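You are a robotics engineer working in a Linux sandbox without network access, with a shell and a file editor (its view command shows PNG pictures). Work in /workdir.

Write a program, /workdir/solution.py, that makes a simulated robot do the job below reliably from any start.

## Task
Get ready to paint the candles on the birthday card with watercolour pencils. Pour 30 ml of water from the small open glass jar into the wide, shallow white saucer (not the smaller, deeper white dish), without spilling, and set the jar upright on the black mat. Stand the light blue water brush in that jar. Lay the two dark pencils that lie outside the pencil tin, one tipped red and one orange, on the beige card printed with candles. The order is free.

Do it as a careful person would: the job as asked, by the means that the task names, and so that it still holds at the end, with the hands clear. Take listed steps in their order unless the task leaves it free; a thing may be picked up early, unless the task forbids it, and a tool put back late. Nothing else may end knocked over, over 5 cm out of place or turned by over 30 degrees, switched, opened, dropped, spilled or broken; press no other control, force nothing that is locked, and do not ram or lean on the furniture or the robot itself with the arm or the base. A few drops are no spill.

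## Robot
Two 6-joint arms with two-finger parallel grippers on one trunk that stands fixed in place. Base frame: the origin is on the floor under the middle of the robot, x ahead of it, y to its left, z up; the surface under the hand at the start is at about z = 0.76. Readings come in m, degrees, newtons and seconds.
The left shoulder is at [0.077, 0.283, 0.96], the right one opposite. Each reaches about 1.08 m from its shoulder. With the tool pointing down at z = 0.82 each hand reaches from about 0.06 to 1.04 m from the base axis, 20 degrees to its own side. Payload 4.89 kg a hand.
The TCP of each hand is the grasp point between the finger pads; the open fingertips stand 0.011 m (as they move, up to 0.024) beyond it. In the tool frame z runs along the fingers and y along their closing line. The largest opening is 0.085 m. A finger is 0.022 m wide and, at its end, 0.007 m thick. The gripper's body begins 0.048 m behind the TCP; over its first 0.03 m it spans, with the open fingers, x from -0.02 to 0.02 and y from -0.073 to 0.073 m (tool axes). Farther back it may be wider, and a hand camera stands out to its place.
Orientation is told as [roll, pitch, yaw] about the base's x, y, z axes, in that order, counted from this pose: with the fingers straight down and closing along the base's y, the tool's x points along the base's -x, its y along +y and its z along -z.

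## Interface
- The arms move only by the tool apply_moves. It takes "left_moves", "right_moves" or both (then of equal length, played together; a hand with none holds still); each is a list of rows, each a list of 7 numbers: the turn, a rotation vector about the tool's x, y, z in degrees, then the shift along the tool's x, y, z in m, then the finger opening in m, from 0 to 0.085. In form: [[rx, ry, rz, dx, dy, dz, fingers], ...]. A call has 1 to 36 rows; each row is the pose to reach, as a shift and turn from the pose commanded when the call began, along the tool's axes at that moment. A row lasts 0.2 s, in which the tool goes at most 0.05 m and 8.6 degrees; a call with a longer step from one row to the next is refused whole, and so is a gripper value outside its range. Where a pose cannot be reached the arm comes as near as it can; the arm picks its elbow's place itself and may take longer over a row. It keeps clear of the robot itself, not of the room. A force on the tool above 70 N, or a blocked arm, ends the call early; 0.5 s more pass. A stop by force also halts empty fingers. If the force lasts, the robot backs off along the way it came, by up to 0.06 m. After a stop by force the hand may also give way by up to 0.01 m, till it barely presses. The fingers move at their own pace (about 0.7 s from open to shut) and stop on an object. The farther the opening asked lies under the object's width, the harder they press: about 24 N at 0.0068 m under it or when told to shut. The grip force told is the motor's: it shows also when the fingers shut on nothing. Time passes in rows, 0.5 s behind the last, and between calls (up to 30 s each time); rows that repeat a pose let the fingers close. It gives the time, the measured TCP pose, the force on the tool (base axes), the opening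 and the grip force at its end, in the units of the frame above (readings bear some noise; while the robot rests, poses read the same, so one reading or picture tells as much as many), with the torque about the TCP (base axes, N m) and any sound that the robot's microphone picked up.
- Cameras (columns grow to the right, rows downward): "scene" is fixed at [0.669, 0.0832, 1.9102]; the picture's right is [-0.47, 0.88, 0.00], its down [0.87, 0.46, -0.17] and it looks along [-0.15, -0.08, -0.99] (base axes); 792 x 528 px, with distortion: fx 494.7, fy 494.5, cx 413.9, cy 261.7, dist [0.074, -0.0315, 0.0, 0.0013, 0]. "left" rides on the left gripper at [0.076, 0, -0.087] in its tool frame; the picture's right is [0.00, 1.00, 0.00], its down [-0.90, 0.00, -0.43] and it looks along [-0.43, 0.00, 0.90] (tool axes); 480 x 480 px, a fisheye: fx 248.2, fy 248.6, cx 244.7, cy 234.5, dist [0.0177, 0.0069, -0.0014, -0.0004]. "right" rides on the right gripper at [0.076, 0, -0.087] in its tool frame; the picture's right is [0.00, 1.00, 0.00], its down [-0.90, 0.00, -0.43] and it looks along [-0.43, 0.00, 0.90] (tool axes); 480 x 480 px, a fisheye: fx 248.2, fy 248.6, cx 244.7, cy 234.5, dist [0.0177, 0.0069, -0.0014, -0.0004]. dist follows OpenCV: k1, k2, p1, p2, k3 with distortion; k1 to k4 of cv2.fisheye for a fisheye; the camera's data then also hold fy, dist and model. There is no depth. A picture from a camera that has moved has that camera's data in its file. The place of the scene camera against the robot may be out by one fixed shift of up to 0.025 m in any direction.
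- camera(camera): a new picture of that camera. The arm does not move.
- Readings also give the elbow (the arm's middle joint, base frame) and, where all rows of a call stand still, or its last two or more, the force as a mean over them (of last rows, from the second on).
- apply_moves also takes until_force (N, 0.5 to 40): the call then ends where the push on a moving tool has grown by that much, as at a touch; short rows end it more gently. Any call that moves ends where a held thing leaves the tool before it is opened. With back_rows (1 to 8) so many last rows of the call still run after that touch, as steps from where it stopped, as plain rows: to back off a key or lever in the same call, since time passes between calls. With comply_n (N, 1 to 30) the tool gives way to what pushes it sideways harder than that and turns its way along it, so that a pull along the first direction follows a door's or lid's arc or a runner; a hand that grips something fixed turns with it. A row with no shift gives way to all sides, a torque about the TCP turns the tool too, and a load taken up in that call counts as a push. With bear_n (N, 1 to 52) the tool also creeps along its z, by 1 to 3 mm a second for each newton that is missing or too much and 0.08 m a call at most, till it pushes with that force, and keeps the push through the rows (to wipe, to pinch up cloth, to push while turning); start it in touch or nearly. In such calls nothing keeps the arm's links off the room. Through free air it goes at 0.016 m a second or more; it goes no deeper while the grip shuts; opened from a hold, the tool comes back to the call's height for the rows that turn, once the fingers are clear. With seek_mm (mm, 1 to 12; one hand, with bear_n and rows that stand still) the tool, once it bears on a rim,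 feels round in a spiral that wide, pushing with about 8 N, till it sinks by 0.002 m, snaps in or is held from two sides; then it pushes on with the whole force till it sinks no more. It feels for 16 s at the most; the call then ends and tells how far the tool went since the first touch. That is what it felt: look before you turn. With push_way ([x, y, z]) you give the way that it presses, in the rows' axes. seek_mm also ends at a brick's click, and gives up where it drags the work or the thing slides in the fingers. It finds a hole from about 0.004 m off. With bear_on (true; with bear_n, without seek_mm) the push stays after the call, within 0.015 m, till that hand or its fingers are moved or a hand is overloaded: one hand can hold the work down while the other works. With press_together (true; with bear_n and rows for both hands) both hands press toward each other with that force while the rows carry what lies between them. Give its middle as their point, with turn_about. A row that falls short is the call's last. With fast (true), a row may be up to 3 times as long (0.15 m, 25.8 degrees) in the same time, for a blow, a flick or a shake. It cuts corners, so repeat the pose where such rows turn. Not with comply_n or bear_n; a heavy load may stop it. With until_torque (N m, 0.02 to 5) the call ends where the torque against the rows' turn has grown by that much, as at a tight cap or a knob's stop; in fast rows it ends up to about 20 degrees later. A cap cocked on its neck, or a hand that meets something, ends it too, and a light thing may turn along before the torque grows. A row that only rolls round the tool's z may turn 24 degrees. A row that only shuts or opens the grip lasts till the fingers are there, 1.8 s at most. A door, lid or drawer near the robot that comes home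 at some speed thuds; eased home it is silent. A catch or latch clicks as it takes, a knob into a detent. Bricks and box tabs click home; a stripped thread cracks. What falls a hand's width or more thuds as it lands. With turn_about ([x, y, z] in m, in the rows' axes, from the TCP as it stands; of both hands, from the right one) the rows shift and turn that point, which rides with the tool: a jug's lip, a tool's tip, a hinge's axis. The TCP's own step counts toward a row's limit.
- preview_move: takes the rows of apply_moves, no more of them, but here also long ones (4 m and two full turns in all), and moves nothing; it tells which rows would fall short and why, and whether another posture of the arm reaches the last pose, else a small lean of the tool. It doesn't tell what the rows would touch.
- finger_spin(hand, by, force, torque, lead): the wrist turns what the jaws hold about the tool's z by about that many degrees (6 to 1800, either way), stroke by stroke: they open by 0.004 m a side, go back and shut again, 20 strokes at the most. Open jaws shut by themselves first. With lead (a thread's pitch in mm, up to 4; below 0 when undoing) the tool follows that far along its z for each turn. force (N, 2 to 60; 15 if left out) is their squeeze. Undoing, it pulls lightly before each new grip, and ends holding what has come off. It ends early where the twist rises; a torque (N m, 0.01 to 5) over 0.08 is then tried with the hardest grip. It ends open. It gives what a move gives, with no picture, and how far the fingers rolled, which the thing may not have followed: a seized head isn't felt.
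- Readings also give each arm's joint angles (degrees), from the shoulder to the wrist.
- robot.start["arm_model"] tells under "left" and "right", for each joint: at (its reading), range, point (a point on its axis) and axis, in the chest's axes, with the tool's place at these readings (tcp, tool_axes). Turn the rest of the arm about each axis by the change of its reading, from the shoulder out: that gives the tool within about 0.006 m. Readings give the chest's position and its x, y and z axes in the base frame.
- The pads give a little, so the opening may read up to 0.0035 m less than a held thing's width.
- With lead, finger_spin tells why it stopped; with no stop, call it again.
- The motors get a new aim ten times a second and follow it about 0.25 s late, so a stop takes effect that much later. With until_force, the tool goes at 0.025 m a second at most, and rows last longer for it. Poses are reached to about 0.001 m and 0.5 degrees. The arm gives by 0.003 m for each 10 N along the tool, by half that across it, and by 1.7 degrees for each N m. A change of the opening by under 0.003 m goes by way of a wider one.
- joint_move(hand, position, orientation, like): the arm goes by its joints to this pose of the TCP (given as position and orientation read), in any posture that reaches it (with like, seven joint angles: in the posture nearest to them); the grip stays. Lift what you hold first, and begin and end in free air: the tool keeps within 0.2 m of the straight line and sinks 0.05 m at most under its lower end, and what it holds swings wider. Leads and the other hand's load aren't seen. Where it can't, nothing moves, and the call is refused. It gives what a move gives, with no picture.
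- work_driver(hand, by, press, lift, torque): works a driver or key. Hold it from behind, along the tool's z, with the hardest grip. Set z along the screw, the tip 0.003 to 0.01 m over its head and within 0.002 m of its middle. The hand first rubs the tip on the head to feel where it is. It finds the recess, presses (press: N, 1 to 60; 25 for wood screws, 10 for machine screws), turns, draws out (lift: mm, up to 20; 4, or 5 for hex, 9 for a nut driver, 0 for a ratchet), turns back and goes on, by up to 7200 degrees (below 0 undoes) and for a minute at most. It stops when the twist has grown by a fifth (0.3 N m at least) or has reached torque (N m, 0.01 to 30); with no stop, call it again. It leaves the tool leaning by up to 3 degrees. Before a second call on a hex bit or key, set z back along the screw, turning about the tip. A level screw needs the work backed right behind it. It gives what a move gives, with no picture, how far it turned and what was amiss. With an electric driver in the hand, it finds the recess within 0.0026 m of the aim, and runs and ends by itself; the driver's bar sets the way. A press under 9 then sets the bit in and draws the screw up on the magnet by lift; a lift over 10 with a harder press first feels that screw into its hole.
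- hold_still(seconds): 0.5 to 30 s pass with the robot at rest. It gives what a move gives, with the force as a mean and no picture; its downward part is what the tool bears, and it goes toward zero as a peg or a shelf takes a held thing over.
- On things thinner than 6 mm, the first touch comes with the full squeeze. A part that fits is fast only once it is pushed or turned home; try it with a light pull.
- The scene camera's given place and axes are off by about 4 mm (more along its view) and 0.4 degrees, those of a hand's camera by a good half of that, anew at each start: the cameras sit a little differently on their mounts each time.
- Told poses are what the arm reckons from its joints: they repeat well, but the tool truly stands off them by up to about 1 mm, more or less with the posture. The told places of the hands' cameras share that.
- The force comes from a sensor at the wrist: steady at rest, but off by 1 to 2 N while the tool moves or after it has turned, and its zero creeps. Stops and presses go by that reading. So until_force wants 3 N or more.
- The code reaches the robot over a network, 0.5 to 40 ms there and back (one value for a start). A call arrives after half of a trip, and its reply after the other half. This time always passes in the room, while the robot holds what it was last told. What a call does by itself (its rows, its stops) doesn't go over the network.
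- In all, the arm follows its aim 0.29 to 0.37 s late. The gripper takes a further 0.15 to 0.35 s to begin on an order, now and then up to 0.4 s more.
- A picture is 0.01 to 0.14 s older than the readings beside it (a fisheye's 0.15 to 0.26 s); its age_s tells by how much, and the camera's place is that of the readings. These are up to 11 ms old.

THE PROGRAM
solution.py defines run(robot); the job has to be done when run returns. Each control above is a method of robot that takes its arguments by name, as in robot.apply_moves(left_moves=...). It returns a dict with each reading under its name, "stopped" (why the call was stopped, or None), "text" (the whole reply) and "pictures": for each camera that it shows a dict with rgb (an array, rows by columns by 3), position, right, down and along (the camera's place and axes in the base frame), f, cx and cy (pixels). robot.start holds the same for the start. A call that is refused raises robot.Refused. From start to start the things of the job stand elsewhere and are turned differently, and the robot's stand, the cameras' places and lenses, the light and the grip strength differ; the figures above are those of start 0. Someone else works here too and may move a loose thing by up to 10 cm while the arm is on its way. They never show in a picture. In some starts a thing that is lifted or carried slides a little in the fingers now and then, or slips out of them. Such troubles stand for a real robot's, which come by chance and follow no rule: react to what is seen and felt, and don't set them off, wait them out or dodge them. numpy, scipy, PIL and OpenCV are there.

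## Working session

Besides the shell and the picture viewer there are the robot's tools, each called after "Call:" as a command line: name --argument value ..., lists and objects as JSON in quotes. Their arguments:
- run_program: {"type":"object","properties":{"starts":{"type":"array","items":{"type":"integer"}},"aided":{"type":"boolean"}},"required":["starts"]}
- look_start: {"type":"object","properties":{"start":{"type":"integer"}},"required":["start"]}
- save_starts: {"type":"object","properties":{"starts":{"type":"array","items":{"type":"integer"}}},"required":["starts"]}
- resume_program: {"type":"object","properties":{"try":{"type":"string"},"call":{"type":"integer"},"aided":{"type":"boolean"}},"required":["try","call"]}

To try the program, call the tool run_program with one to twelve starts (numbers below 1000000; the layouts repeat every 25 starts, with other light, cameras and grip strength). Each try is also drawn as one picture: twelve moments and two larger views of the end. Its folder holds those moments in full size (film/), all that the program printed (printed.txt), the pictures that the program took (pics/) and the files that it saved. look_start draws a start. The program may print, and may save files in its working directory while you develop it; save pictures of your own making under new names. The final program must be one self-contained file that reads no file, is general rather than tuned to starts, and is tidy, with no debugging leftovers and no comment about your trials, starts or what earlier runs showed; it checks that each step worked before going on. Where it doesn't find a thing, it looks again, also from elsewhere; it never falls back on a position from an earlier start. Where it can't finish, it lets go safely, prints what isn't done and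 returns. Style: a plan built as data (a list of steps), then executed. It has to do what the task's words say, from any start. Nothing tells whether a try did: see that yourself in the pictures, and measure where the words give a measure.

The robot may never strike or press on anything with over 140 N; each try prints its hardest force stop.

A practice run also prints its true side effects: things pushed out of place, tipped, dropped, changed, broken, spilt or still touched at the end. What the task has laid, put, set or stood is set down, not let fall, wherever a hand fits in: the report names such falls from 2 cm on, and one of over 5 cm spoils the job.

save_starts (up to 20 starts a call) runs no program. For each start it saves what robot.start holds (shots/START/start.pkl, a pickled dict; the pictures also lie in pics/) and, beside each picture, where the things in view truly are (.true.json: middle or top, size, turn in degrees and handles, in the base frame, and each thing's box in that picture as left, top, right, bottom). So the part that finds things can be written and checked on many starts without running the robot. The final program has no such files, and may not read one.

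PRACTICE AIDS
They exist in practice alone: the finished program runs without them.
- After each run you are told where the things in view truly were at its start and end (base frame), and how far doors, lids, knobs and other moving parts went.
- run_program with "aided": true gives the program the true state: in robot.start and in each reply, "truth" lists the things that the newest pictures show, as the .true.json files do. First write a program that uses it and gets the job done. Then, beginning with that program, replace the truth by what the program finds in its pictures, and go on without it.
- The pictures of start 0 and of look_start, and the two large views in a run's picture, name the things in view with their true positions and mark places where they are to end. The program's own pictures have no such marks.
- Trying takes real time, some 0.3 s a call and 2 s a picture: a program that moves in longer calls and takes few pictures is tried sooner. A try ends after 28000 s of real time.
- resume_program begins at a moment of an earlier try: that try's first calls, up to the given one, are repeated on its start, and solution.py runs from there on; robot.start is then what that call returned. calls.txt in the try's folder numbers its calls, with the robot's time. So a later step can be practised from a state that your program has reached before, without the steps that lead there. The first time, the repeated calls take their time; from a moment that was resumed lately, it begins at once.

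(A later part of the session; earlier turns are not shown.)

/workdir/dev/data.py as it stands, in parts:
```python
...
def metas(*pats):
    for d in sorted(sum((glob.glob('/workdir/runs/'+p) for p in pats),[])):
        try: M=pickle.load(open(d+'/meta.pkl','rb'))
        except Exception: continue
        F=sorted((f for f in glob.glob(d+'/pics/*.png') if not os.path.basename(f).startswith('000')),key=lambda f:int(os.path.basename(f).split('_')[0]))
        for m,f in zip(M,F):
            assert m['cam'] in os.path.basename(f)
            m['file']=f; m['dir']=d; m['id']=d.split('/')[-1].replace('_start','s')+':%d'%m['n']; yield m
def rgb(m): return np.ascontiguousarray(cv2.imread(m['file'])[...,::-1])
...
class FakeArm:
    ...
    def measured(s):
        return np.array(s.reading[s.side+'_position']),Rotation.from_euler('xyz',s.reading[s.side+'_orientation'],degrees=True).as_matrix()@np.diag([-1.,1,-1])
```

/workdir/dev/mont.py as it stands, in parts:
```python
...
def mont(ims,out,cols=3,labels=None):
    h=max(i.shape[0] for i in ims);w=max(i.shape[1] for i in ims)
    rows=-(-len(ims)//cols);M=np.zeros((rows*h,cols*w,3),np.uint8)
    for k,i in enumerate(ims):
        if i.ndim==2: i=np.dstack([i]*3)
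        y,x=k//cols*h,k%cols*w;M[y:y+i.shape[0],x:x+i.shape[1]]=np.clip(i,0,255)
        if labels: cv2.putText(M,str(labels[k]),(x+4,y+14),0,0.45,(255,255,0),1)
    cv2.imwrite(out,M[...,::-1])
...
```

View /workdir/v/m.png

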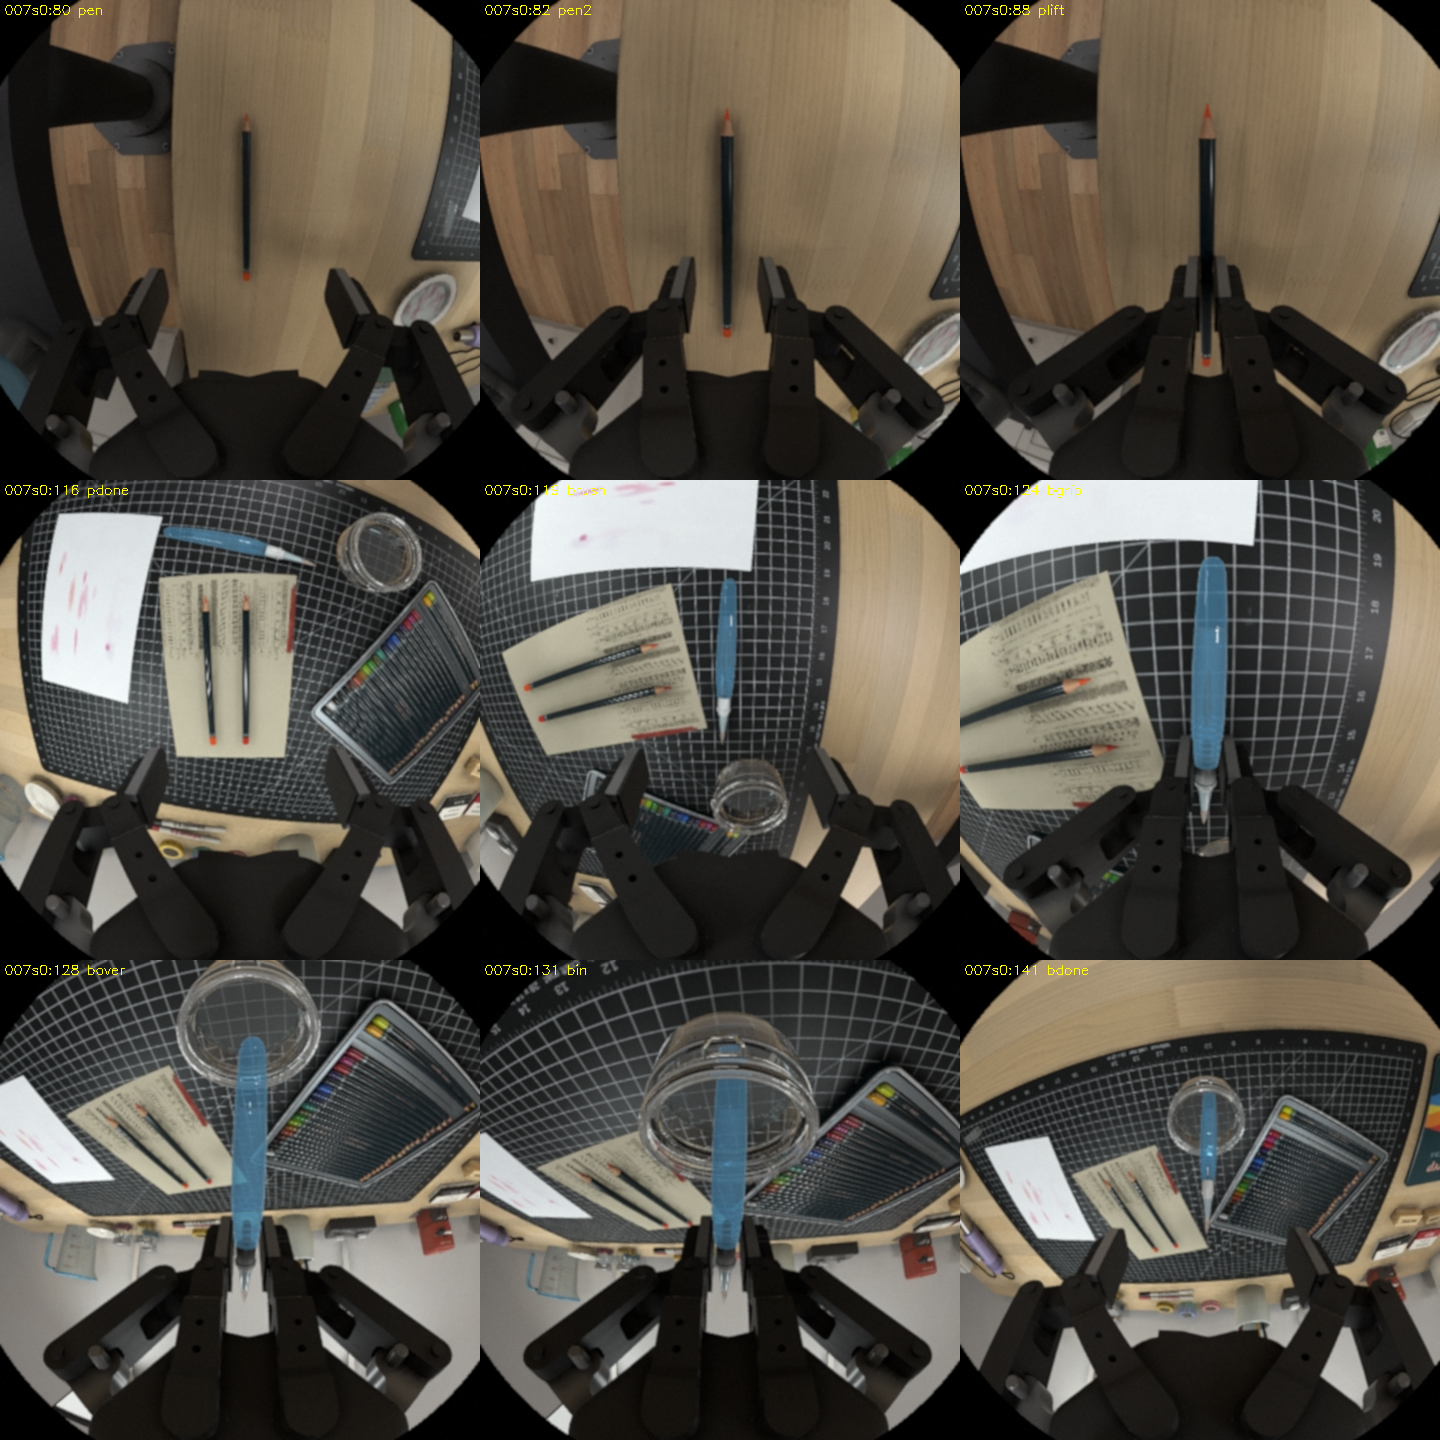

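```bash
cd /workdir/dev; cat > t.py <<'EOF'
from data import *
np.set_printoptions(precision=2,suppress=True)
G={}
for m in metas('*'):
    p,Q=FakeArm(m).measured(); c=m['pic']; A=np.array([c['right'],c['down'],c['along']]).T
    B=Q.T@A
    G.setdefault((m['dir'][-10:],m['cam']),[]).append([*(Q.T@(c['position']-p)*1000),np.degrees(np.arcsin(B[0,2])),np.degrees(B[1,2]),np.degrees(B[1,1])])
for k,a in G.items(): print(k,len(a),np.mean(a,0),np.std(a,0))
M=[m for m in metas('007*') if m['n'] in(136,138,139)]
for m in M: print(m['pic']['position']*1000,m['pic']['along']*57.3,np.array(m['reading']['left_position'])*1000)
EOF
python3 t.py
```

```text
('007_start0', 'left') 29 [ 75.96  -0.33 -86.37 -25.39   0.03   0.03] [0.41 0.26 0.19 0.08 0.09 0.05]
('007_start0', 'right') 32 [ 76.82   0.64 -86.33 -25.36   0.08  -0.02] [0.34 0.25 0.31 0.03 0.05 0.05]
('008_start5', 'left') 29 [ 75.51   0.18 -86.31 -25.47   0.05  -0.01] [0.3  0.29 0.17 0.03 0.04 0.04]
('008_start5', 'right') 30 [ 75.64  -0.86 -86.16 -25.47   0.06  -0.01] [0.4  0.19 0.21 0.03 0.03 0.04]
('008_start7', 'left') 29 [ 76.11   0.15 -86.55 -25.43   0.01  -0.04] [0.44 0.24 0.3  0.06 0.05 0.03]
('008_start7', 'right') 30 [ 75.33   0.64 -85.95 -25.43   0.01  -0.08] [0.32 0.28 0.28 0.03 0.03 0.03]
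('008_start9', 'left') 17 [ 76.03  -0.25 -86.44 -25.54  -0.01  -0.01] [0.21 0.35 0.17 0.03 0.03 0.03]
('008_start9', 'right') 32 [ 76.45   0.67 -86.4  -25.53  -0.03  -0.  ] [0.29 0.17 0.24 0.03 0.03 0.03]
[567.8 216.7 922.9] [ 51.66  -6.64 -23.89] [681.1 202.8 905.6]
[567.9 216.7 923. ] [ 51.66  -6.64 -23.88] [681.2 202.8 905.7]
[567.9 216.7 923. ] [ 51.66  -6.64 -23.88] [681.2 202.8 905.7]
```

```bash
cd /workdir; ls; ls dev runs; cat dev/p0_head.py dev/p1a_view.py dev/p2_arm.py
```

```text
dev
pics
runs
shots
solution.py
start0
v
dev:
base.py
data.py
e1.py
e2.py
e3.py
e4.py
e5.py
e6.py
hook.py
mont.py
p0_head.py
p1a_view.py
p2_arm.py
show.py
t.py
t_col.py

runs:
002_start0
003_start8
004_start8
005_start10
005_start33
005_start5
005_start8
005_start9
006_start10
006_start5
006_start7
006_start8
006_start9
007_start0
008_start5
008_start7
008_start9
"""Gets a craft table ready for painting a birthday card with watercolour pencils.

The job is a list of steps (make_plan) that execute() works through. Things are found with the hand
cameras: roughly from high up, then again from close by just before they are touched. Lengths are
in metres and angles in degrees, in the base frame unless a name or comment says otherwise.
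"""
from collections import namedtuple
from functools import partial
from itertools import product

import cv2
import numpy as np
from scipy import ndimage, optimize
from scipy.spatial.transform import Rotation

TABLE_Z, MAT_Z, CARD_Z = 0.7595, 0.762, 0.763

JAR_RADIUS, JAR_HEIGHT = 0.037, 0.052
JAR_FLOOR, JAR_BORE = 0.0085, 0.0335       # height of the inner floor, inner radius
SAUCER_RADIUS, SAUCER_HEIGHT = 0.058, 0.017
CARD_SIZE = (0.216, 0.140)
PENCIL_LENGTH, PENCIL_WIDTH = 0.172, 0.0075
BRUSH_LENGTH, BRUSH_WIDTH = 0.155, 0.013

Pose = namedtuple("Pose", "at yaw pitch")            # of a TCP whose closing line is level
Sighting = namedtuple("Sighting", "at angle score")  # a thing's middle (x, y) and its heading
Step = namedtuple("Step", "goal action check needs")


class Trouble(Exception):
    """Something did not go as intended; the step may be tried again."""


def heading(angle):
    return np.array([np.cos(np.radians(angle)), np.sin(np.radians(angle))])


def bearing(vector):
    return np.degrees(np.arctan2(vector[1], vector[0]))


def wrap(angle, period=360):
    return (angle + period / 2) % period - period / 2


def point(xy, z):
    return np.array([xy[0], xy[1], z], float)


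def distance(a, b):
    return float(np.linalg.norm(np.subtract(a, b)))


def turn(yaw, pitch=0.0):
    """Rotation that tips forward by pitch and then swings round the vertical by yaw."""
    (cy, sy), (cp, sp) = heading(yaw), heading(pitch)
    return np.array([[cy * cp, -sy, cy * sp], [sy * cp, cy, sy * sp], [-sp, 0.0, cp]])


def raised(pose, by):
    return pose._replace(at=pose.at + [0, 0, by])


def between(a, b, share):
    return Pose(*(u + (v - u) * share for u, v in zip(a, b)))


# -------------------------------------------------------------------------------------- pictures

class View:
    """One picture with its camera's geometry and, for a hand camera, the hand's."""

    def __init__(self, picture, arm=None):
        self.picture = picture
        self.eye = np.array(picture["position"], float)
        self.axes = np.array([picture["right"], picture["down"], picture["along"]], float).T
        self.rgb = np.asarray(picture["rgb"], np.float32)
        self.tcp = self.tool_axes = self.gap = None
        if arm:
            self.tcp, self.tool_axes = arm.measured()
            self.gap = arm.gap
            self.rgb = self.rgb * arm.white_balance
            self.eye = self.eye + arm.camera_offset * self.tool_axes[:, 1]

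    def pixels(self, local):
        """Columns and rows of points given in the camera's axes, and whether they are in view."""
        lens, k = self.picture, self.picture["dist"]
        x, y, z = np.moveaxis(local, -1, 0)
        side = np.maximum(np.hypot(x, y), 1e-9)
        angle = np.arctan2(side, z)
        if lens["model"] == "fisheye":
            scale = angle * np.polyval([*k[::-1], 1], angle ** 2) / side
        else:
            slope = np.tan(np.minimum(angle, 0.9))
            scale = slope * np.polyval([k[4], k[1], k[0], 1], slope ** 2) / side
        u, v = lens["cx"] + lens["f"] * x * scale, lens["cy"] + lens["fy"] * y * scale
        rows, columns = self.rgb.shape[:2]
        seen = (angle < 1.06) & (u > 1) & (v > 1) & (u < columns - 2) & (v < rows - 2)
        return u.astype(np.float32), v.astype(np.float32), seen

    def behind_hand(self, points):
        """Whether the gripper hides these points from its own camera."""
        hidden = np.zeros(points.shape[:-1], bool)
        if self.tcp is None:
            return hidden
        eye = (self.eye - self.tcp) @ self.tool_axes
        rays = (points - self.eye) @ self.tool_axes
        for x in (0.014, -0.011):
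            reach = (x - eye[0]) / np.minimum(rays[..., 0], -1e-6)
            y, z = np.abs(eye[1] + reach * rays[..., 1]), eye[2] + reach * rays[..., 2]
            finger = (z < 0.026 - 1.6 * self.gap ** 2) & (y > self.gap / 2 - 0.004)
            finger &= (y < self.gap / 2 + 0.02) | (z < -0.015)
            hidden |= finger | (z < -0.04) | ((z < -0.025) & (y > self.gap / 2 - 0.014))
        return hidden

    def sample(self, points):
        """Colours at a grid of points, and where they can be seen."""
        u, v, seen = self.pixels((points - self.eye) @ self.axes)
        colours = cv2.remap(self.rgb, u, v, cv2.INTER_LINEAR, borderMode=cv2.BORDER_REPLICATE)
        return colours, seen & ~self.behind_hand(points)


class Chart:
    """A view redrawn to scale on a level plane; rows run along x and columns along y.

    light, warmth (red over blue) and redness (red over green) are logarithms, so that their
    differences do not depend on how bright the room is.
    """

    def __init__(self, view, z, area, cell):
        self.corner, self.cell = np.array(area[0], float), cell
        x, y = np.meshgrid(*(np.arange(low, high, cell) for low, high in zip(*area)), indexing="ij")
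        self.xy = np.dstack([x, y])
        rgb, self.seen = view.sample(np.dstack([x, y, np.full_like(x, z)]))
        self.light, self.warmth, self.redness = tones(rgb)

    def cells(self, length):
        return max(1, int(round(length / self.cell)))

    def blur(self, image, sigma):
        return cv2.GaussianBlur(np.float32(image), (0, 0), sigma / self.cell)

    def disc(self, radius):
        return cv2.getStructuringElement(cv2.MORPH_ELLIPSE, (2 * self.cells(radius) + 1,) * 2)

    def offsets(self, radius):
        """x and y of the cells of a square kernel."""
        steps = np.arange(-self.cells(radius), self.cells(radius) + 1) * self.cell
        return np.meshgrid(steps, steps, indexing="ij")

    def mean_over(self, image, kernel):
        """Mean of the image under the kernel at every cell; what is unseen counts as zero."""
        return correlate(image * self.seen, kernel / kernel.sum())

    def peaks(self, score, floor, spacing, count):
        """Places and heights of the highest local maxima."""
        top = ndimage.maximum_filter(score, 2 * self.cells(spacing) + 1)
        rows, columns = np.nonzero((score == top) & (score > floor))
        order = np.argsort(-score[rows, columns])[:count]
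        return [(self.xy[rows[i], columns[i]], score[rows[i], columns[i]]) for i in order]


def tones(rgb):
    red, green, blue = np.moveaxis(np.log(rgb + 8.0), -1, 0)
    return np.log(rgb.mean(-1) + 8.0), red - blue, red - green


def correlate(image, kernel):
    return cv2.filter2D(np.float32(image), -1, np.float32(kernel), borderType=cv2.BORDER_CONSTANT)


def ramp(value, low, high):
    return np.clip((value - low) / (high - low), 0.0, 1.0)


def around(xy, radius):
    return np.subtract(xy[:2], radius), np.add(xy[:2], radius)


def refine(score, guess, steps):
    """Climbs from guess to the nearest maximum of score. Returns the place and the score there."""
    guess, steps = np.asarray(guess, float), np.asarray(steps, float)
    simplex = np.vstack([np.zeros(len(guess)), np.eye(len(guess))])
    best = optimize.minimize(lambda u: -score(guess + u * steps), simplex[0], method="Nelder-Mead",
                             options={"initial_simplex": simplex, "xatol": 0.05, "fatol": 1e-3})
    return guess + best.x * steps, -best.fun


# ------------------------------------------------------------------------------------------ arms

TOOL_DOWN = np.diag([-1.0, 1.0, -1.0])
OPEN = 0.085
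FINGERTIP = 0.024           # how far nearly shut fingertips stand beyond the TCP
TRAVEL_Z = 0.93             # an empty hand crosses the work area above this height


class Arm:
    """One arm with its gripper and camera, moved through poses in the base frame."""

    HAND, WRIST, SIDESTEP, SPAN = 0.242, 0.1, 0.134, 0.813

    def __init__(self, robot, side):
        self.robot, self.side = robot, side
        self.sign = 1 if side == "left" else -1
        self.base = np.add(robot.start["chest position"], robot.start["arm_model"][side]["point"][0])
        self.rest = Pose(np.array([0.38, 0.52 * self.sign, 1.06]), 0.0, 0.0)
        self.reading = robot.start
        self.opening = OPEN
        self.pose = Pose(None, 0.0, 0.0)
        self.camera_offset = 0.0    # along the closing line, from where the camera is told to be
        self._adopt_reading(1.0)

    @property
    def gap(self):
        return self.reading[self.side + "_finger_gap"]

    def measured(self):
        angles = self.reading[self.side + "_orientation"]
        axes = Rotation.from_euler("xyz", angles, degrees=True).as_matrix() @ TOOL_DOWN
        return np.array(self.reading[self.side + "_position"]), axes

    def _adopt_reading(self, share):
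        """Rows count from the commanded pose; draws the record of it toward the measured one."""
        at, axes = self.measured()
        if share == 1.0:
            self.at, self.axes = at, axes
            yaw = self.pose.yaw + wrap(bearing(axes[:, 1]) - 90 - self.pose.yaw)
            self.pose = Pose(at, yaw, bearing([-axes[2, 2], axes[2, 0]]))
        else:
            error = Rotation.from_matrix(axes @ self.axes.T).as_rotvec()
            self.axes = Rotation.from_rotvec(share * error).as_matrix() @ self.axes
            self.at = self.at + share * (at - self.at)

    def facing(self, xy):
        """The yaw at which the hand points along the arm when it is over xy."""
        way = np.subtract(xy[:2], self.base[:2])
        sidestep = min(1.0, self.SIDESTEP / np.linalg.norm(way))
        return bearing(way) + self.sign * np.degrees(np.arcsin(sidestep))

    def strain(self, *poses):
        """How awkward the worst of these poses is: about 0 to 1, infinite if out of reach."""
        worst = 0.0
        for pose in poses:
            up = turn(pose.yaw, pose.pitch)[:, 2]
            wrist = pose.at + self.HAND * up
            facing = self.facing(wrist)
            across = point(heading(facing + 90), 0)
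            link = np.cross(across, up)
            forearm_end = wrist - self.WRIST * link / np.linalg.norm(link)
            way = forearm_end - self.base
            stretch = np.linalg.norm(way - across * (way @ across))
            ahead = way[:2] @ heading(facing)
            roll = abs(pose.yaw - facing)
            if stretch > self.SPAN or ahead < 0.1 or roll > 160 or forearm_end[2] < TABLE_Z + 0.125:
                return np.inf
            worst = max(worst, (stretch - 0.78) / 0.033, (0.25 - ahead) / 0.15, (roll - 110) / 50)
        return worst

    def follow(self, poses, opening=None, **options):
        """Goes through the poses, one a row. Returns why it stopped early, or None."""
        self.opening = self.opening if opening is None else opening
        calls = -(-len(poses) // 36)
        for part in np.array_split(np.arange(len(poses)), calls):
            rows = []
            for index in part:
                pose = poses[index]
                axes = turn(pose.yaw, pose.pitch) @ TOOL_DOWN
                spin = Rotation.from_matrix(self.axes.T @ axes).as_rotvec(degrees=True)
                rows.append(np.r_[spin, self.axes.T @ (pose.at - self.at), self.opening].tolist())
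            self.reading = self.robot.apply_moves(**{self.side + "_moves": rows}, **options)
            self.pose, self.at, self.axes = pose, pose.at, axes
            if self.reading["stopped"]:
                self._adopt_reading(1.0)
                return self.reading["stopped"]
            if any("out of reach" in key for key in self.reading):
                self._adopt_reading(1.0)
                if distance(self.at, pose.at) > 0.004:
                    return "out of reach"
            elif distance(self.measured()[0], pose.at) > 0.012:
                self._adopt_reading(1.0)
                return "off its way"
            elif pose.at[2] > TABLE_Z + 0.07:
                self._adopt_reading(0.3)
        return None

    def line(self, goal, pace, spin, ease=True):
        """Rows from here to goal, of at most pace metres and spin degrees each."""
        start = self.pose
        steps = max(distance(start.at, goal.at) / pace,
                    np.hypot(goal.yaw - start.yaw, goal.pitch - start.pitch) / spin)
        count = max(1, int(np.ceil(steps * (np.pi / 2 if ease else 1))))
        shares = np.arange(1, count + 1) / count
        if ease:
            shares = (1 - np.cos(np.pi * shares)) / 2
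        return [between(start, goal, share) for share in shares]

    def move(self, goal, opening=None, pace=0.046, spin=8.0):
        stopped = self.follow(self.line(goal, pace, spin), opening)
        if stopped:
            raise Trouble(f"the {self.side} hand did not get there: {stopped}")

    def feel(self, goal, force=5.0, pace=0.003):
        """Creeps toward goal. Returns True if something was touched on the way."""
        return bool(self.follow(self.line(goal, pace, 3.0, ease=False), until_force=force))

    def grip(self, opening):
        self.follow([self.pose], opening)
        return self.gap

    def travel(self, goal, opening=OPEN):
        """Takes the empty hand to goal, over the top of whatever stands between."""
        if distance(self.pose.at[:2], goal.at[:2]) > 0.06 or abs(self.pose.yaw - goal.yaw) > 30:
            if self.pose.at[2] < TRAVEL_Z - 0.005:
                self.move(self._overhead(self.pose))
            if goal.at[2] < TRAVEL_Z - 0.005:
                self.move(self._overhead(goal), opening)
        self.move(goal, opening)

    def _overhead(self, pose):
        pose = pose._replace(at=point(pose.at, TRAVEL_Z))
        inward = point(-heading(self.facing(pose.at)), 0)
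        options = [pose._replace(at=pose.at + back * inward) for back in (0, 0.01, 0.02, 0.04, 0.07)]
        return next((option for option in options if self.strain(option) < np.inf), pose)

    def park(self):
        if distance(self.pose.at, self.rest.at) > 0.01:
            self.travel(self.rest)

    def look(self):
        picture = self.robot.camera(camera=self.side)["pictures"][self.side]
        return View(picture, self)
```

```bash
cd /workdir; cat dev/e6.py dev/hook.py dev/data.py dev/show.py dev/mont.py
```

```text
def run(robot):
    L,R=Arm(robot,'left'),Arm(robot,'right'); other={L:R,R:L}
    def C(n): return np.array(TRUTH[n]['centre'][:2])
    def look(a,tag,n=None):
        _ST['tag']=tag; a.look()
        if n:
            t=TRUTH[n]; p,Q=a.measured()
            log(tag,t['centre'],t.get('yaw'),t.get('tilt'),np.round(Q.T@(np.array(t['centre'])-p)*1000),a.reading[a.side+'_force'],a.gap,a.reading[a.side+'_grasp_force'])
    key=int(abs(robot.start['left_position'][0])*1e4)
    rng=np.random.default_rng(key)
    for a,y in ((L,0.33),(R,-0.13)):
        a.travel(Pose(np.array([0.47,y,1.10]),0,0)); look(a,'near')
        a.travel(Pose(np.array([0.62,y if a is R else 0.18,1.14]),0,-20)); look(a,'mid')
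        a.travel(Pose(np.array([0.80,y+0.08 if a is R else 0.18,1.06]),0,-25)); look(a,'far')
        if a is L: a.park()
    S=C('mixing saucer'); f=R.facing(S)
    R.travel(Pose(point(S,0.93),f,-10)); look(R,'saucer'); S=C('mixing saucer')
    M=np.array(TRUTH['craft mat']['top'][:2]); spot=M+[-0.15,0.065]
    f=R.facing(spot); R.travel(Pose(point(spot-0.05*heading(f),0.96),f,-25)); look(R,'spot')
    def pour_pose(S,yaw,pg,a,h=0.022):
        lip=point(S,TABLE_Z+0.025+0.052*np.cos(np.radians(a)))
        return Pose(lip-turn(yaw,a)@[0.037,0,0.052-h],yaw,pg+a)
    def plan():
        J=C('water jar'); out=[]
        for a,pg in product((R,L),(-25,-30,-35,-40,-44)):
            po=min((a.strain(*[pour_pose(S,a.facing(S)+d,pg,t) for t in (0,30,56)])+abs(d)/60,a.facing(S)+d) for d in range(-60,61,15))
            pu=min((a.strain(*[Pose(point(spot,MAT_Z+z),a.facing(spot)+d,pg) for z in (0.022,0.075)])+abs(d)/60,a.facing(spot)+d) for d in range(-40,41,10))
            for yaw in range(-55,56,5):
                if abs(wrap(yaw-TRUTH['water jar']['yaw'],180))<42: continue
                c=a.strain(*[Pose(point(J,MAT_Z+z),yaw,pg) for z in (0.022,0.075)])+abs(yaw-a.facing(J))/60+po[0]+pu[0]+abs(pg+25)/20
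                out.append((c,a.side,yaw,pg,po[1],pu[1]))
        return min(out)
    c,side,yaw,pg,pyaw,syaw=plan(); log('plan',c,side,yaw,pg,pyaw,syaw); a=L if side=='left' else R
    J=C('water jar')
    if c==np.inf: a=min((L,R),key=lambda a:distance(a.base[:2],J)); yaw=a.facing(J); pg=-42
    other[a].park()
    f=a.facing(J)
    back=next(b for b in np.arange(0,0.3,0.01) if a.strain(Pose(point(J-b*heading(f),0.92),f,-25))<1)
    a.travel(Pose(point(J-back*heading(f),0.92),f,-25)); look(a,'jar','water jar'); J=C('water jar')
    g=Pose(point(J,MAT_Z+0.022),yaw,pg)
    a.move(raised(g,0.09)._replace(at=raised(g,0.09).at-point(0.02*heading(yaw),0))); look(a,'jar2','water jar')
    a.move(raised(g,0.053)); look(a,'jar3','water jar')
    if c<np.inf:
        log('feel',a.feel(g)); a.grip(0); look(a,'grip','water jar')
        def carry(goal):
            s=a.pose; n=int(np.ceil(distance(s.at,goal.at)/0.08))
            for k in range(n): a.move(between(s,goal,(k+1)/n),pace=0.02,spin=5); look(a,'carry','water jar')
        a.move(raised(g,0.023),pace=0.008); look(a,'lift','water jar')
        S=C('mixing saucer'); carry(pour_pose(S,pyaw,pg,0)); prev=0
        for t in (15,28,40,46,50):
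            a.follow([pour_pose(S,pyaw,pg,x) for x in np.linspace(prev,t,int((t-prev)/(3 if t<30 else 1))+1)[1:]]); prev=t; look(a,'pour%d'%t,'water jar')
        robot.hold_still(seconds=3); look(a,'held','water jar')
        a.follow([pour_pose(S,pyaw,pg,x) for x in np.linspace(50,0,18)[1:]]); look(a,'back','water jar')
        put=Pose(point(spot,MAT_Z+0.022),syaw,pg); carry(raised(put,0.023))
        log('down',a.feel(raised(put,-0.004),pace=0.002),a.at-put.at); look(a,'down','water jar')
        a.grip(OPEN); a.move(raised(put,0.055),pace=0.015); look(a,'jar3','water jar')
    a.move(a._overhead(a.pose)); look(a,'jar','water jar')
    K=C('birthday card')
    for name,lane in (('orange pencil',-0.02),('scarlet pencil',0.02)):
        P=C(name); ang=TRUTH[name]['yaw']; out=[]; D=K+lane*heading(101)
        for a,y0,y1,pg in product((L,R),(wrap(ang),wrap(ang+180)),(11,-169,191),(0,-10,-20,-30)):
            g=Pose(point(P,TABLE_Z+0.024),y0,pg); d=Pose(point(D,CARD_Z+0.025),y1,pg)
            out.append((a.strain(g,raised(g,0.1),d,raised(d,0.05))+abs(pg)/15+abs(y0-y1)/300+distance(a.base[:2],P),a.side,y0,y1,pg))
        c,side,y0,y1,pg=min(out); log('plan',c,side,y0,y1,pg); a=L if side=='left' else R; other[a].park()
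        def tcp(xy,z,yaw): return Pose(point(xy,z+0.011*abs(np.sin(np.radians(pg))))+turn(yaw,pg)[:,2]*FINGERTIP,yaw,pg)
        f=a.facing(K); a.travel(Pose(point(K-0.1*heading(f),0.96),f,-25)); look(a,'card')
        g=tcp(P,TABLE_Z,y0); a.travel(raised(g,0.11)); look(a,'pen',name)
        P=C(name); y0+=wrap(TRUTH[name]['yaw']-y0,180); g=tcp(P,TABLE_Z,y0)
        a.move(raised(g,0.03),0.035); look(a,'pen2',name)
        log('touch',a.feel(raised(g,-0.006),pace=0.002),a.measured()[0]-g.at,a.reading[a.side+'_force'])
        a.move(raised(g,0.0005)); a.grip(0); look(a,'pgrip',name)
        a.move(raised(g,0.033),pace=0.015); look(a,'plift',name)
        d=tcp(D,CARD_Z+0.001,y1)
        try:
            a.move(Pose(point(M+[-0.33,-0.08],g.at[2]+0.033),y1,pg),pace=0.03) if P[1]>M[1]-0.1 else None
            a.move(raised(d,0.028),pace=0.03); look(a,'pover',name)
            log('down',a.feel(d),a.at-d.at); a.grip(0.025); a.move(raised(d,0.04),pace=0.02)
        except Trouble as e: log(e); look(a,'lost',name)
        a.move(a._overhead(a.pose),OPEN); look(a,'pdone',name)
    B=C('water brush'); J=C('water jar'); name='water brush'
    ang=TRUTH[name]['yaw']+180; out=[]
    tilt,butt=BRUSH[round(TRUTH['craft mat']['top'][0]*100),round(TRUTH['craft mat']['top'][1]*100),round(TRUTH[name]['yaw'])]
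    hold=0.098 if butt else 0.125
    if not butt: ang-=180
    log('brush',tilt,butt)
    pg=max(0,50-tilt)*0.6; G=B+heading(ang)*(hold-0.0775)
    def inhand(low,yaw,slope):
        return Pose(low+turn(yaw,-slope)@([hold,0,0.011*np.sin(np.radians(pg))-0.006]+turn(0,pg)[:,2]*FINGERTIP),yaw,pg-slope)
    def final(yaw):
        z=JAR_FLOOR+(0.002+0.004*np.sin(np.radians(tilt)) if butt else 0.001)
        x=0.031-0.0075/np.cos(np.radians(tilt))-(0.052-z)*np.tan(np.radians(tilt))
        return inhand(point(J+x*heading(yaw),MAT_Z+z),yaw,90-tilt)
    g=inhand(point(B-0.0775*heading(ang),MAT_Z+0.0065),ang,0)
    for a,d in product((L,R),range(-90,91,15)):
        y=a.facing(J)+d; out.append((a.strain(g,raised(g,0.08),final(y),raised(final(y),0.06))+abs(y-ang)/300+abs(d)/200+distance(a.base[:2],J),a.side,y))
    c,side,y=min(out); log('plan',c,side,y); a=L if side=='left' else R; other[a].park()
    a.travel(raised(g,0.10)); look(a,'brush',name)
    a.move(raised(g,0.03),0.035); look(a,'brush2',name)
    log('touch',a.feel(g),a.measured()[0]-g.at); a.grip(0.007); look(a,'bgrip',name)
    a.move(raised(g,0.065),pace=0.015); look(a,'blift',name)
    F=final(y); entry=F._replace(at=F.at+turn(y,tilt-90)[:,0]*0.02+[0,0,0.004])
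    a.move(raised(entry,0.04),pace=0.02); look(a,'bover',name)
    log('in',a.feel(entry),a.feel(F,pace=0.002)); look(a,'bin',name)
    a.grip(0.02); look(a,'bopen',name); a.grip(0.045)
    a.move(a.pose._replace(at=a.pose.at+turn(y,F.pitch)[:,2]*0.07),OPEN,pace=0.02); look(a,'bdone',name)
    robot.hold_still(seconds=20); look(a,'bdone',name); look(a,'bdone','water jar')
    a.move(Pose(point(J,0.96),y,-15)); look(a,'bdone',name)
    a.move(Pose(point(J,0.96),y-50,-15)); look(a,'bdone',name)
    a.park()
BRUSH={(84,14,-91):(50,1),(74,24,-88):(50,0),(79,19,-96):(35,1),(79,9,-95):(20,1)}


# ---- development hook
import pickle as _pickle, sys as _sys
_META=[]; TRUTH={}; _ST={'n':0,'last':None}
def log(*a):
    with open('log.txt','a') as f: print('%3d %6.1f'%(_ST['n'],_ST['last']['t']),*[np.round(x,4) if isinstance(x,(np.ndarray,float)) else x for x in a],file=f)
class _Spy:
    def __init__(s,robot):
        s._r=robot; s.start=robot.start; s.Refused=robot.Refused; _ST['last']=robot.start; s._note(robot.start)
    def _note(s,rep):
        for t in rep.get('truth') or []:
            if t['name']!='craft mat' or 'top' in t: TRUTH[t['name']]=t
    def __getattr__(s,name):
        def call(**kw):
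            rep=getattr(s._r,name)(**kw); _ST['n']+=1; s._note(rep)
            if 't' in rep: _ST['last']=rep
            if rep.get('stopped'): log('STOP',rep['stopped'][:150],rep.get('left_force'),rep.get('right_force'))
            for k,v in rep.items():
                if any(w in k for w in ('reach','sound','hear','micro','short')): log('NOTE',k,v)
            if name=='camera':
                f=_sys._getframe(); st=[]
                while f and len(st)<7: st.append(f.f_code.co_name); f=f.f_back
                L=_ST['last']; c=kw['camera']
                keep=('water jar','mixing saucer','craft mat','water brush','scarlet pencil','orange pencil','birthday card')
                _META.append(dict(n=_ST['n'],cam=c,stack=st[2:],tag=_ST.get('tag'),t=L['t'],fresh=[t['name'] for t in rep.get('truth') or []],truth={k:v for k,v in TRUTH.items() if k in keep},
                    reading={k:v for k,v in L.items() if k.startswith(c+'_')},pic={k:v for k,v in rep['pictures'][c].items() if k!='rgb'}))
                _pickle.dump(_META,open('meta.pkl','wb'))
            return rep
        return call
_run=run
def run(robot):
    _run(_Spy(robot))
import pickle,glob,cv2,numpy as np,os
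def metas(*pats):
    for d in sorted(sum((glob.glob('/workdir/runs/'+p) for p in pats),[])):
        try: M=pickle.load(open(d+'/meta.pkl','rb'))
        except Exception: continue
        F=sorted((f for f in glob.glob(d+'/pics/*.png') if not os.path.basename(f).startswith('000')),key=lambda f:int(os.path.basename(f).split('_')[0]))
        for m,f in zip(M,F):
            assert m['cam'] in os.path.basename(f)
            m['file']=f; m['dir']=d; m['id']=d.split('/')[-1].replace('_start','s')+':%d'%m['n']; yield m
def rgb(m): return np.ascontiguousarray(cv2.imread(m['file'])[...,::-1])
def pic(m): return dict(m['pic'],rgb=rgb(m))
import json,types,sys
from scipy.spatial.transform import Rotation
def shots():
    for i in range(20):
        d=pickle.load(open(f'/workdir/shots/{i}/start.pkl','rb')); T={}
        for c in ('scene','left','right'):
            for t in json.load(open(f'/workdir/shots/{i}/pics/000_{c}.true.json'))['things']:
                if t['name']!='craft mat' or 'top' in t: T.setdefault(t['name'],t)
        for c in ('left','right','scene'):
            yield dict(id=f'shot{i}{c[0]}',cam=c,tag='shot' if c!='scene' else 'scene',truth=T,file=f'/workdir/shots/{i}/pics/000_{c}.png',dir=f'shot{i}',n=0,
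                reading={k:v for k,v in d.items() if k.startswith(c+'_')},pic={k:v for k,v in d['pictures'][c].items() if k!='rgb'})
def load(*parts):
    S=types.ModuleType('S'); src=''.join(open(f).read() for p in parts for f in sorted(glob.glob(f'/workdir/dev/{p}*.py')))
    open('/tmp/S.py','w').write(src); exec(compile(src,'/tmp/S.py','exec'),S.__dict__); return S
class FakeArm:
    def __init__(s,m,wb=(1,1,1),off=0):
        s.side=c=m['cam']; s.reading=r=m['reading']; s.gap=r[c+'_finger_gap']; s.white_balance=np.float32(wb); s.camera_offset=off
    def measured(s):
        return np.array(s.reading[s.side+'_position']),Rotation.from_euler('xyz',s.reading[s.side+'_orientation'],degrees=True).as_matrix()@np.diag([-1.,1,-1])
import sys; sys.path.insert(0,'/workdir/dev')
from data import *; from mont import mont
want=sys.argv[2:]
M=[m for m in metas(sys.argv[1]) if str(m['n']) in want or m['tag'] in want]
mont([rgb(m) for m in M],'/workdir/v/m.png',3 if len(M)!=4 and len(M)!=2 else 2,[m['id']+' '+str(m['tag']) for m in M])
import sys,glob,pickle,cv2,numpy as np
def mont(ims,out,cols=3,labels=None):
    h=max(i.shape[0] for i in ims);w=max(i.shape[1] for i in ims)
    rows=-(-len(ims)//cols);M=np.zeros((rows*h,cols*w,3),np.uint8)
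    for k,i in enumerate(ims):
        if i.ndim==2: i=np.dstack([i]*3)
        y,x=k//cols*h,k%cols*w;M[y:y+i.shape[0],x:x+i.shape[1]]=np.clip(i,0,255)
        if labels: cv2.putText(M,str(labels[k]),(x+4,y+14),0,0.45,(255,255,0),1)
    cv2.imwrite(out,M[...,::-1])
if __name__=='__main__':
    fs=sys.argv[1:]
    ims=[list(pickle.load(open(f,'rb'))['pictures'].values())[0]['rgb'] for f in fs]
    mont(ims,'/workdir/v/m.png',3,[f.split('/')[-1] for f in fs])
```

View /workdir/start0/pics/000_scene.png

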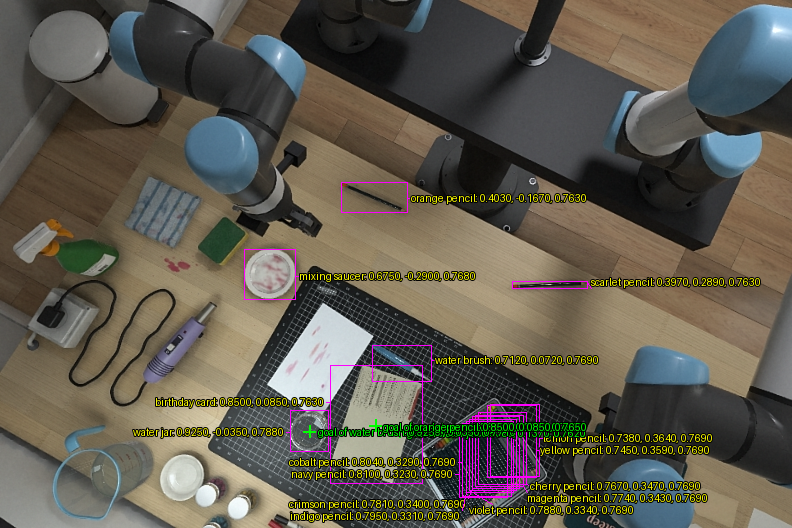

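```bash
cd /workdir; python dev/show.py '008_start5' near mid far
```

```text
(no output)
```

View /workdir/v/m.png

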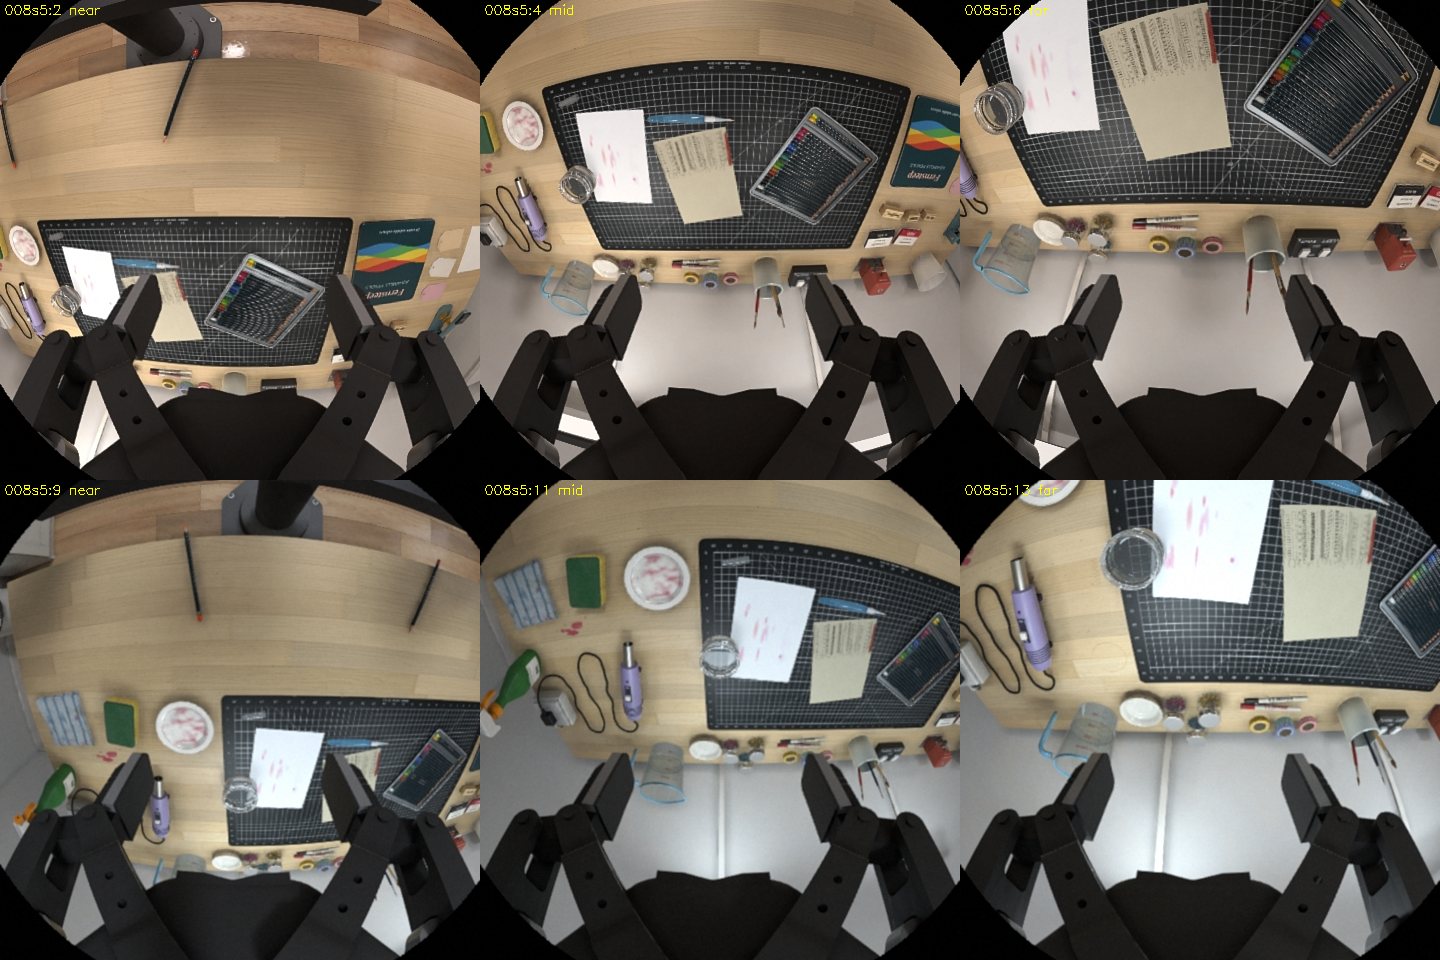

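```bash
cd /workdir; python - <<'E'
import sys; sys.path.insert(0,'dev')
from data import *; from mont import mont
M=[m for m in metas('008_start7') if m['tag'] in ('jar','jar2','jar3','grip','lift','carry','pour28','pour50','back','down')]
print([(m['n'],m['tag']) for m in M])
M=M[:6]+M[8:11]
mont([rgb(m) for m in M],'/workdir/v/m.png',3,[m['id']+' '+str(m['tag']) for m in M])
E
```

```text
[(20, 'jar'), (22, 'jar2'), (24, 'jar3'), (27, 'grip'), (29, 'lift'), (31, 'carry'), (33, 'carry'), (35, 'carry'), (39, 'pour28'), (45, 'pour50'), (49, 'back'), (51, 'carry'), (53, 'carry'), (55, 'carry'), (57, 'carry'), (59, 'carry'), (61, 'carry'), (63, 'carry'), (65, 'down'), (68, 'jar3'), (70, 'jar')]
```

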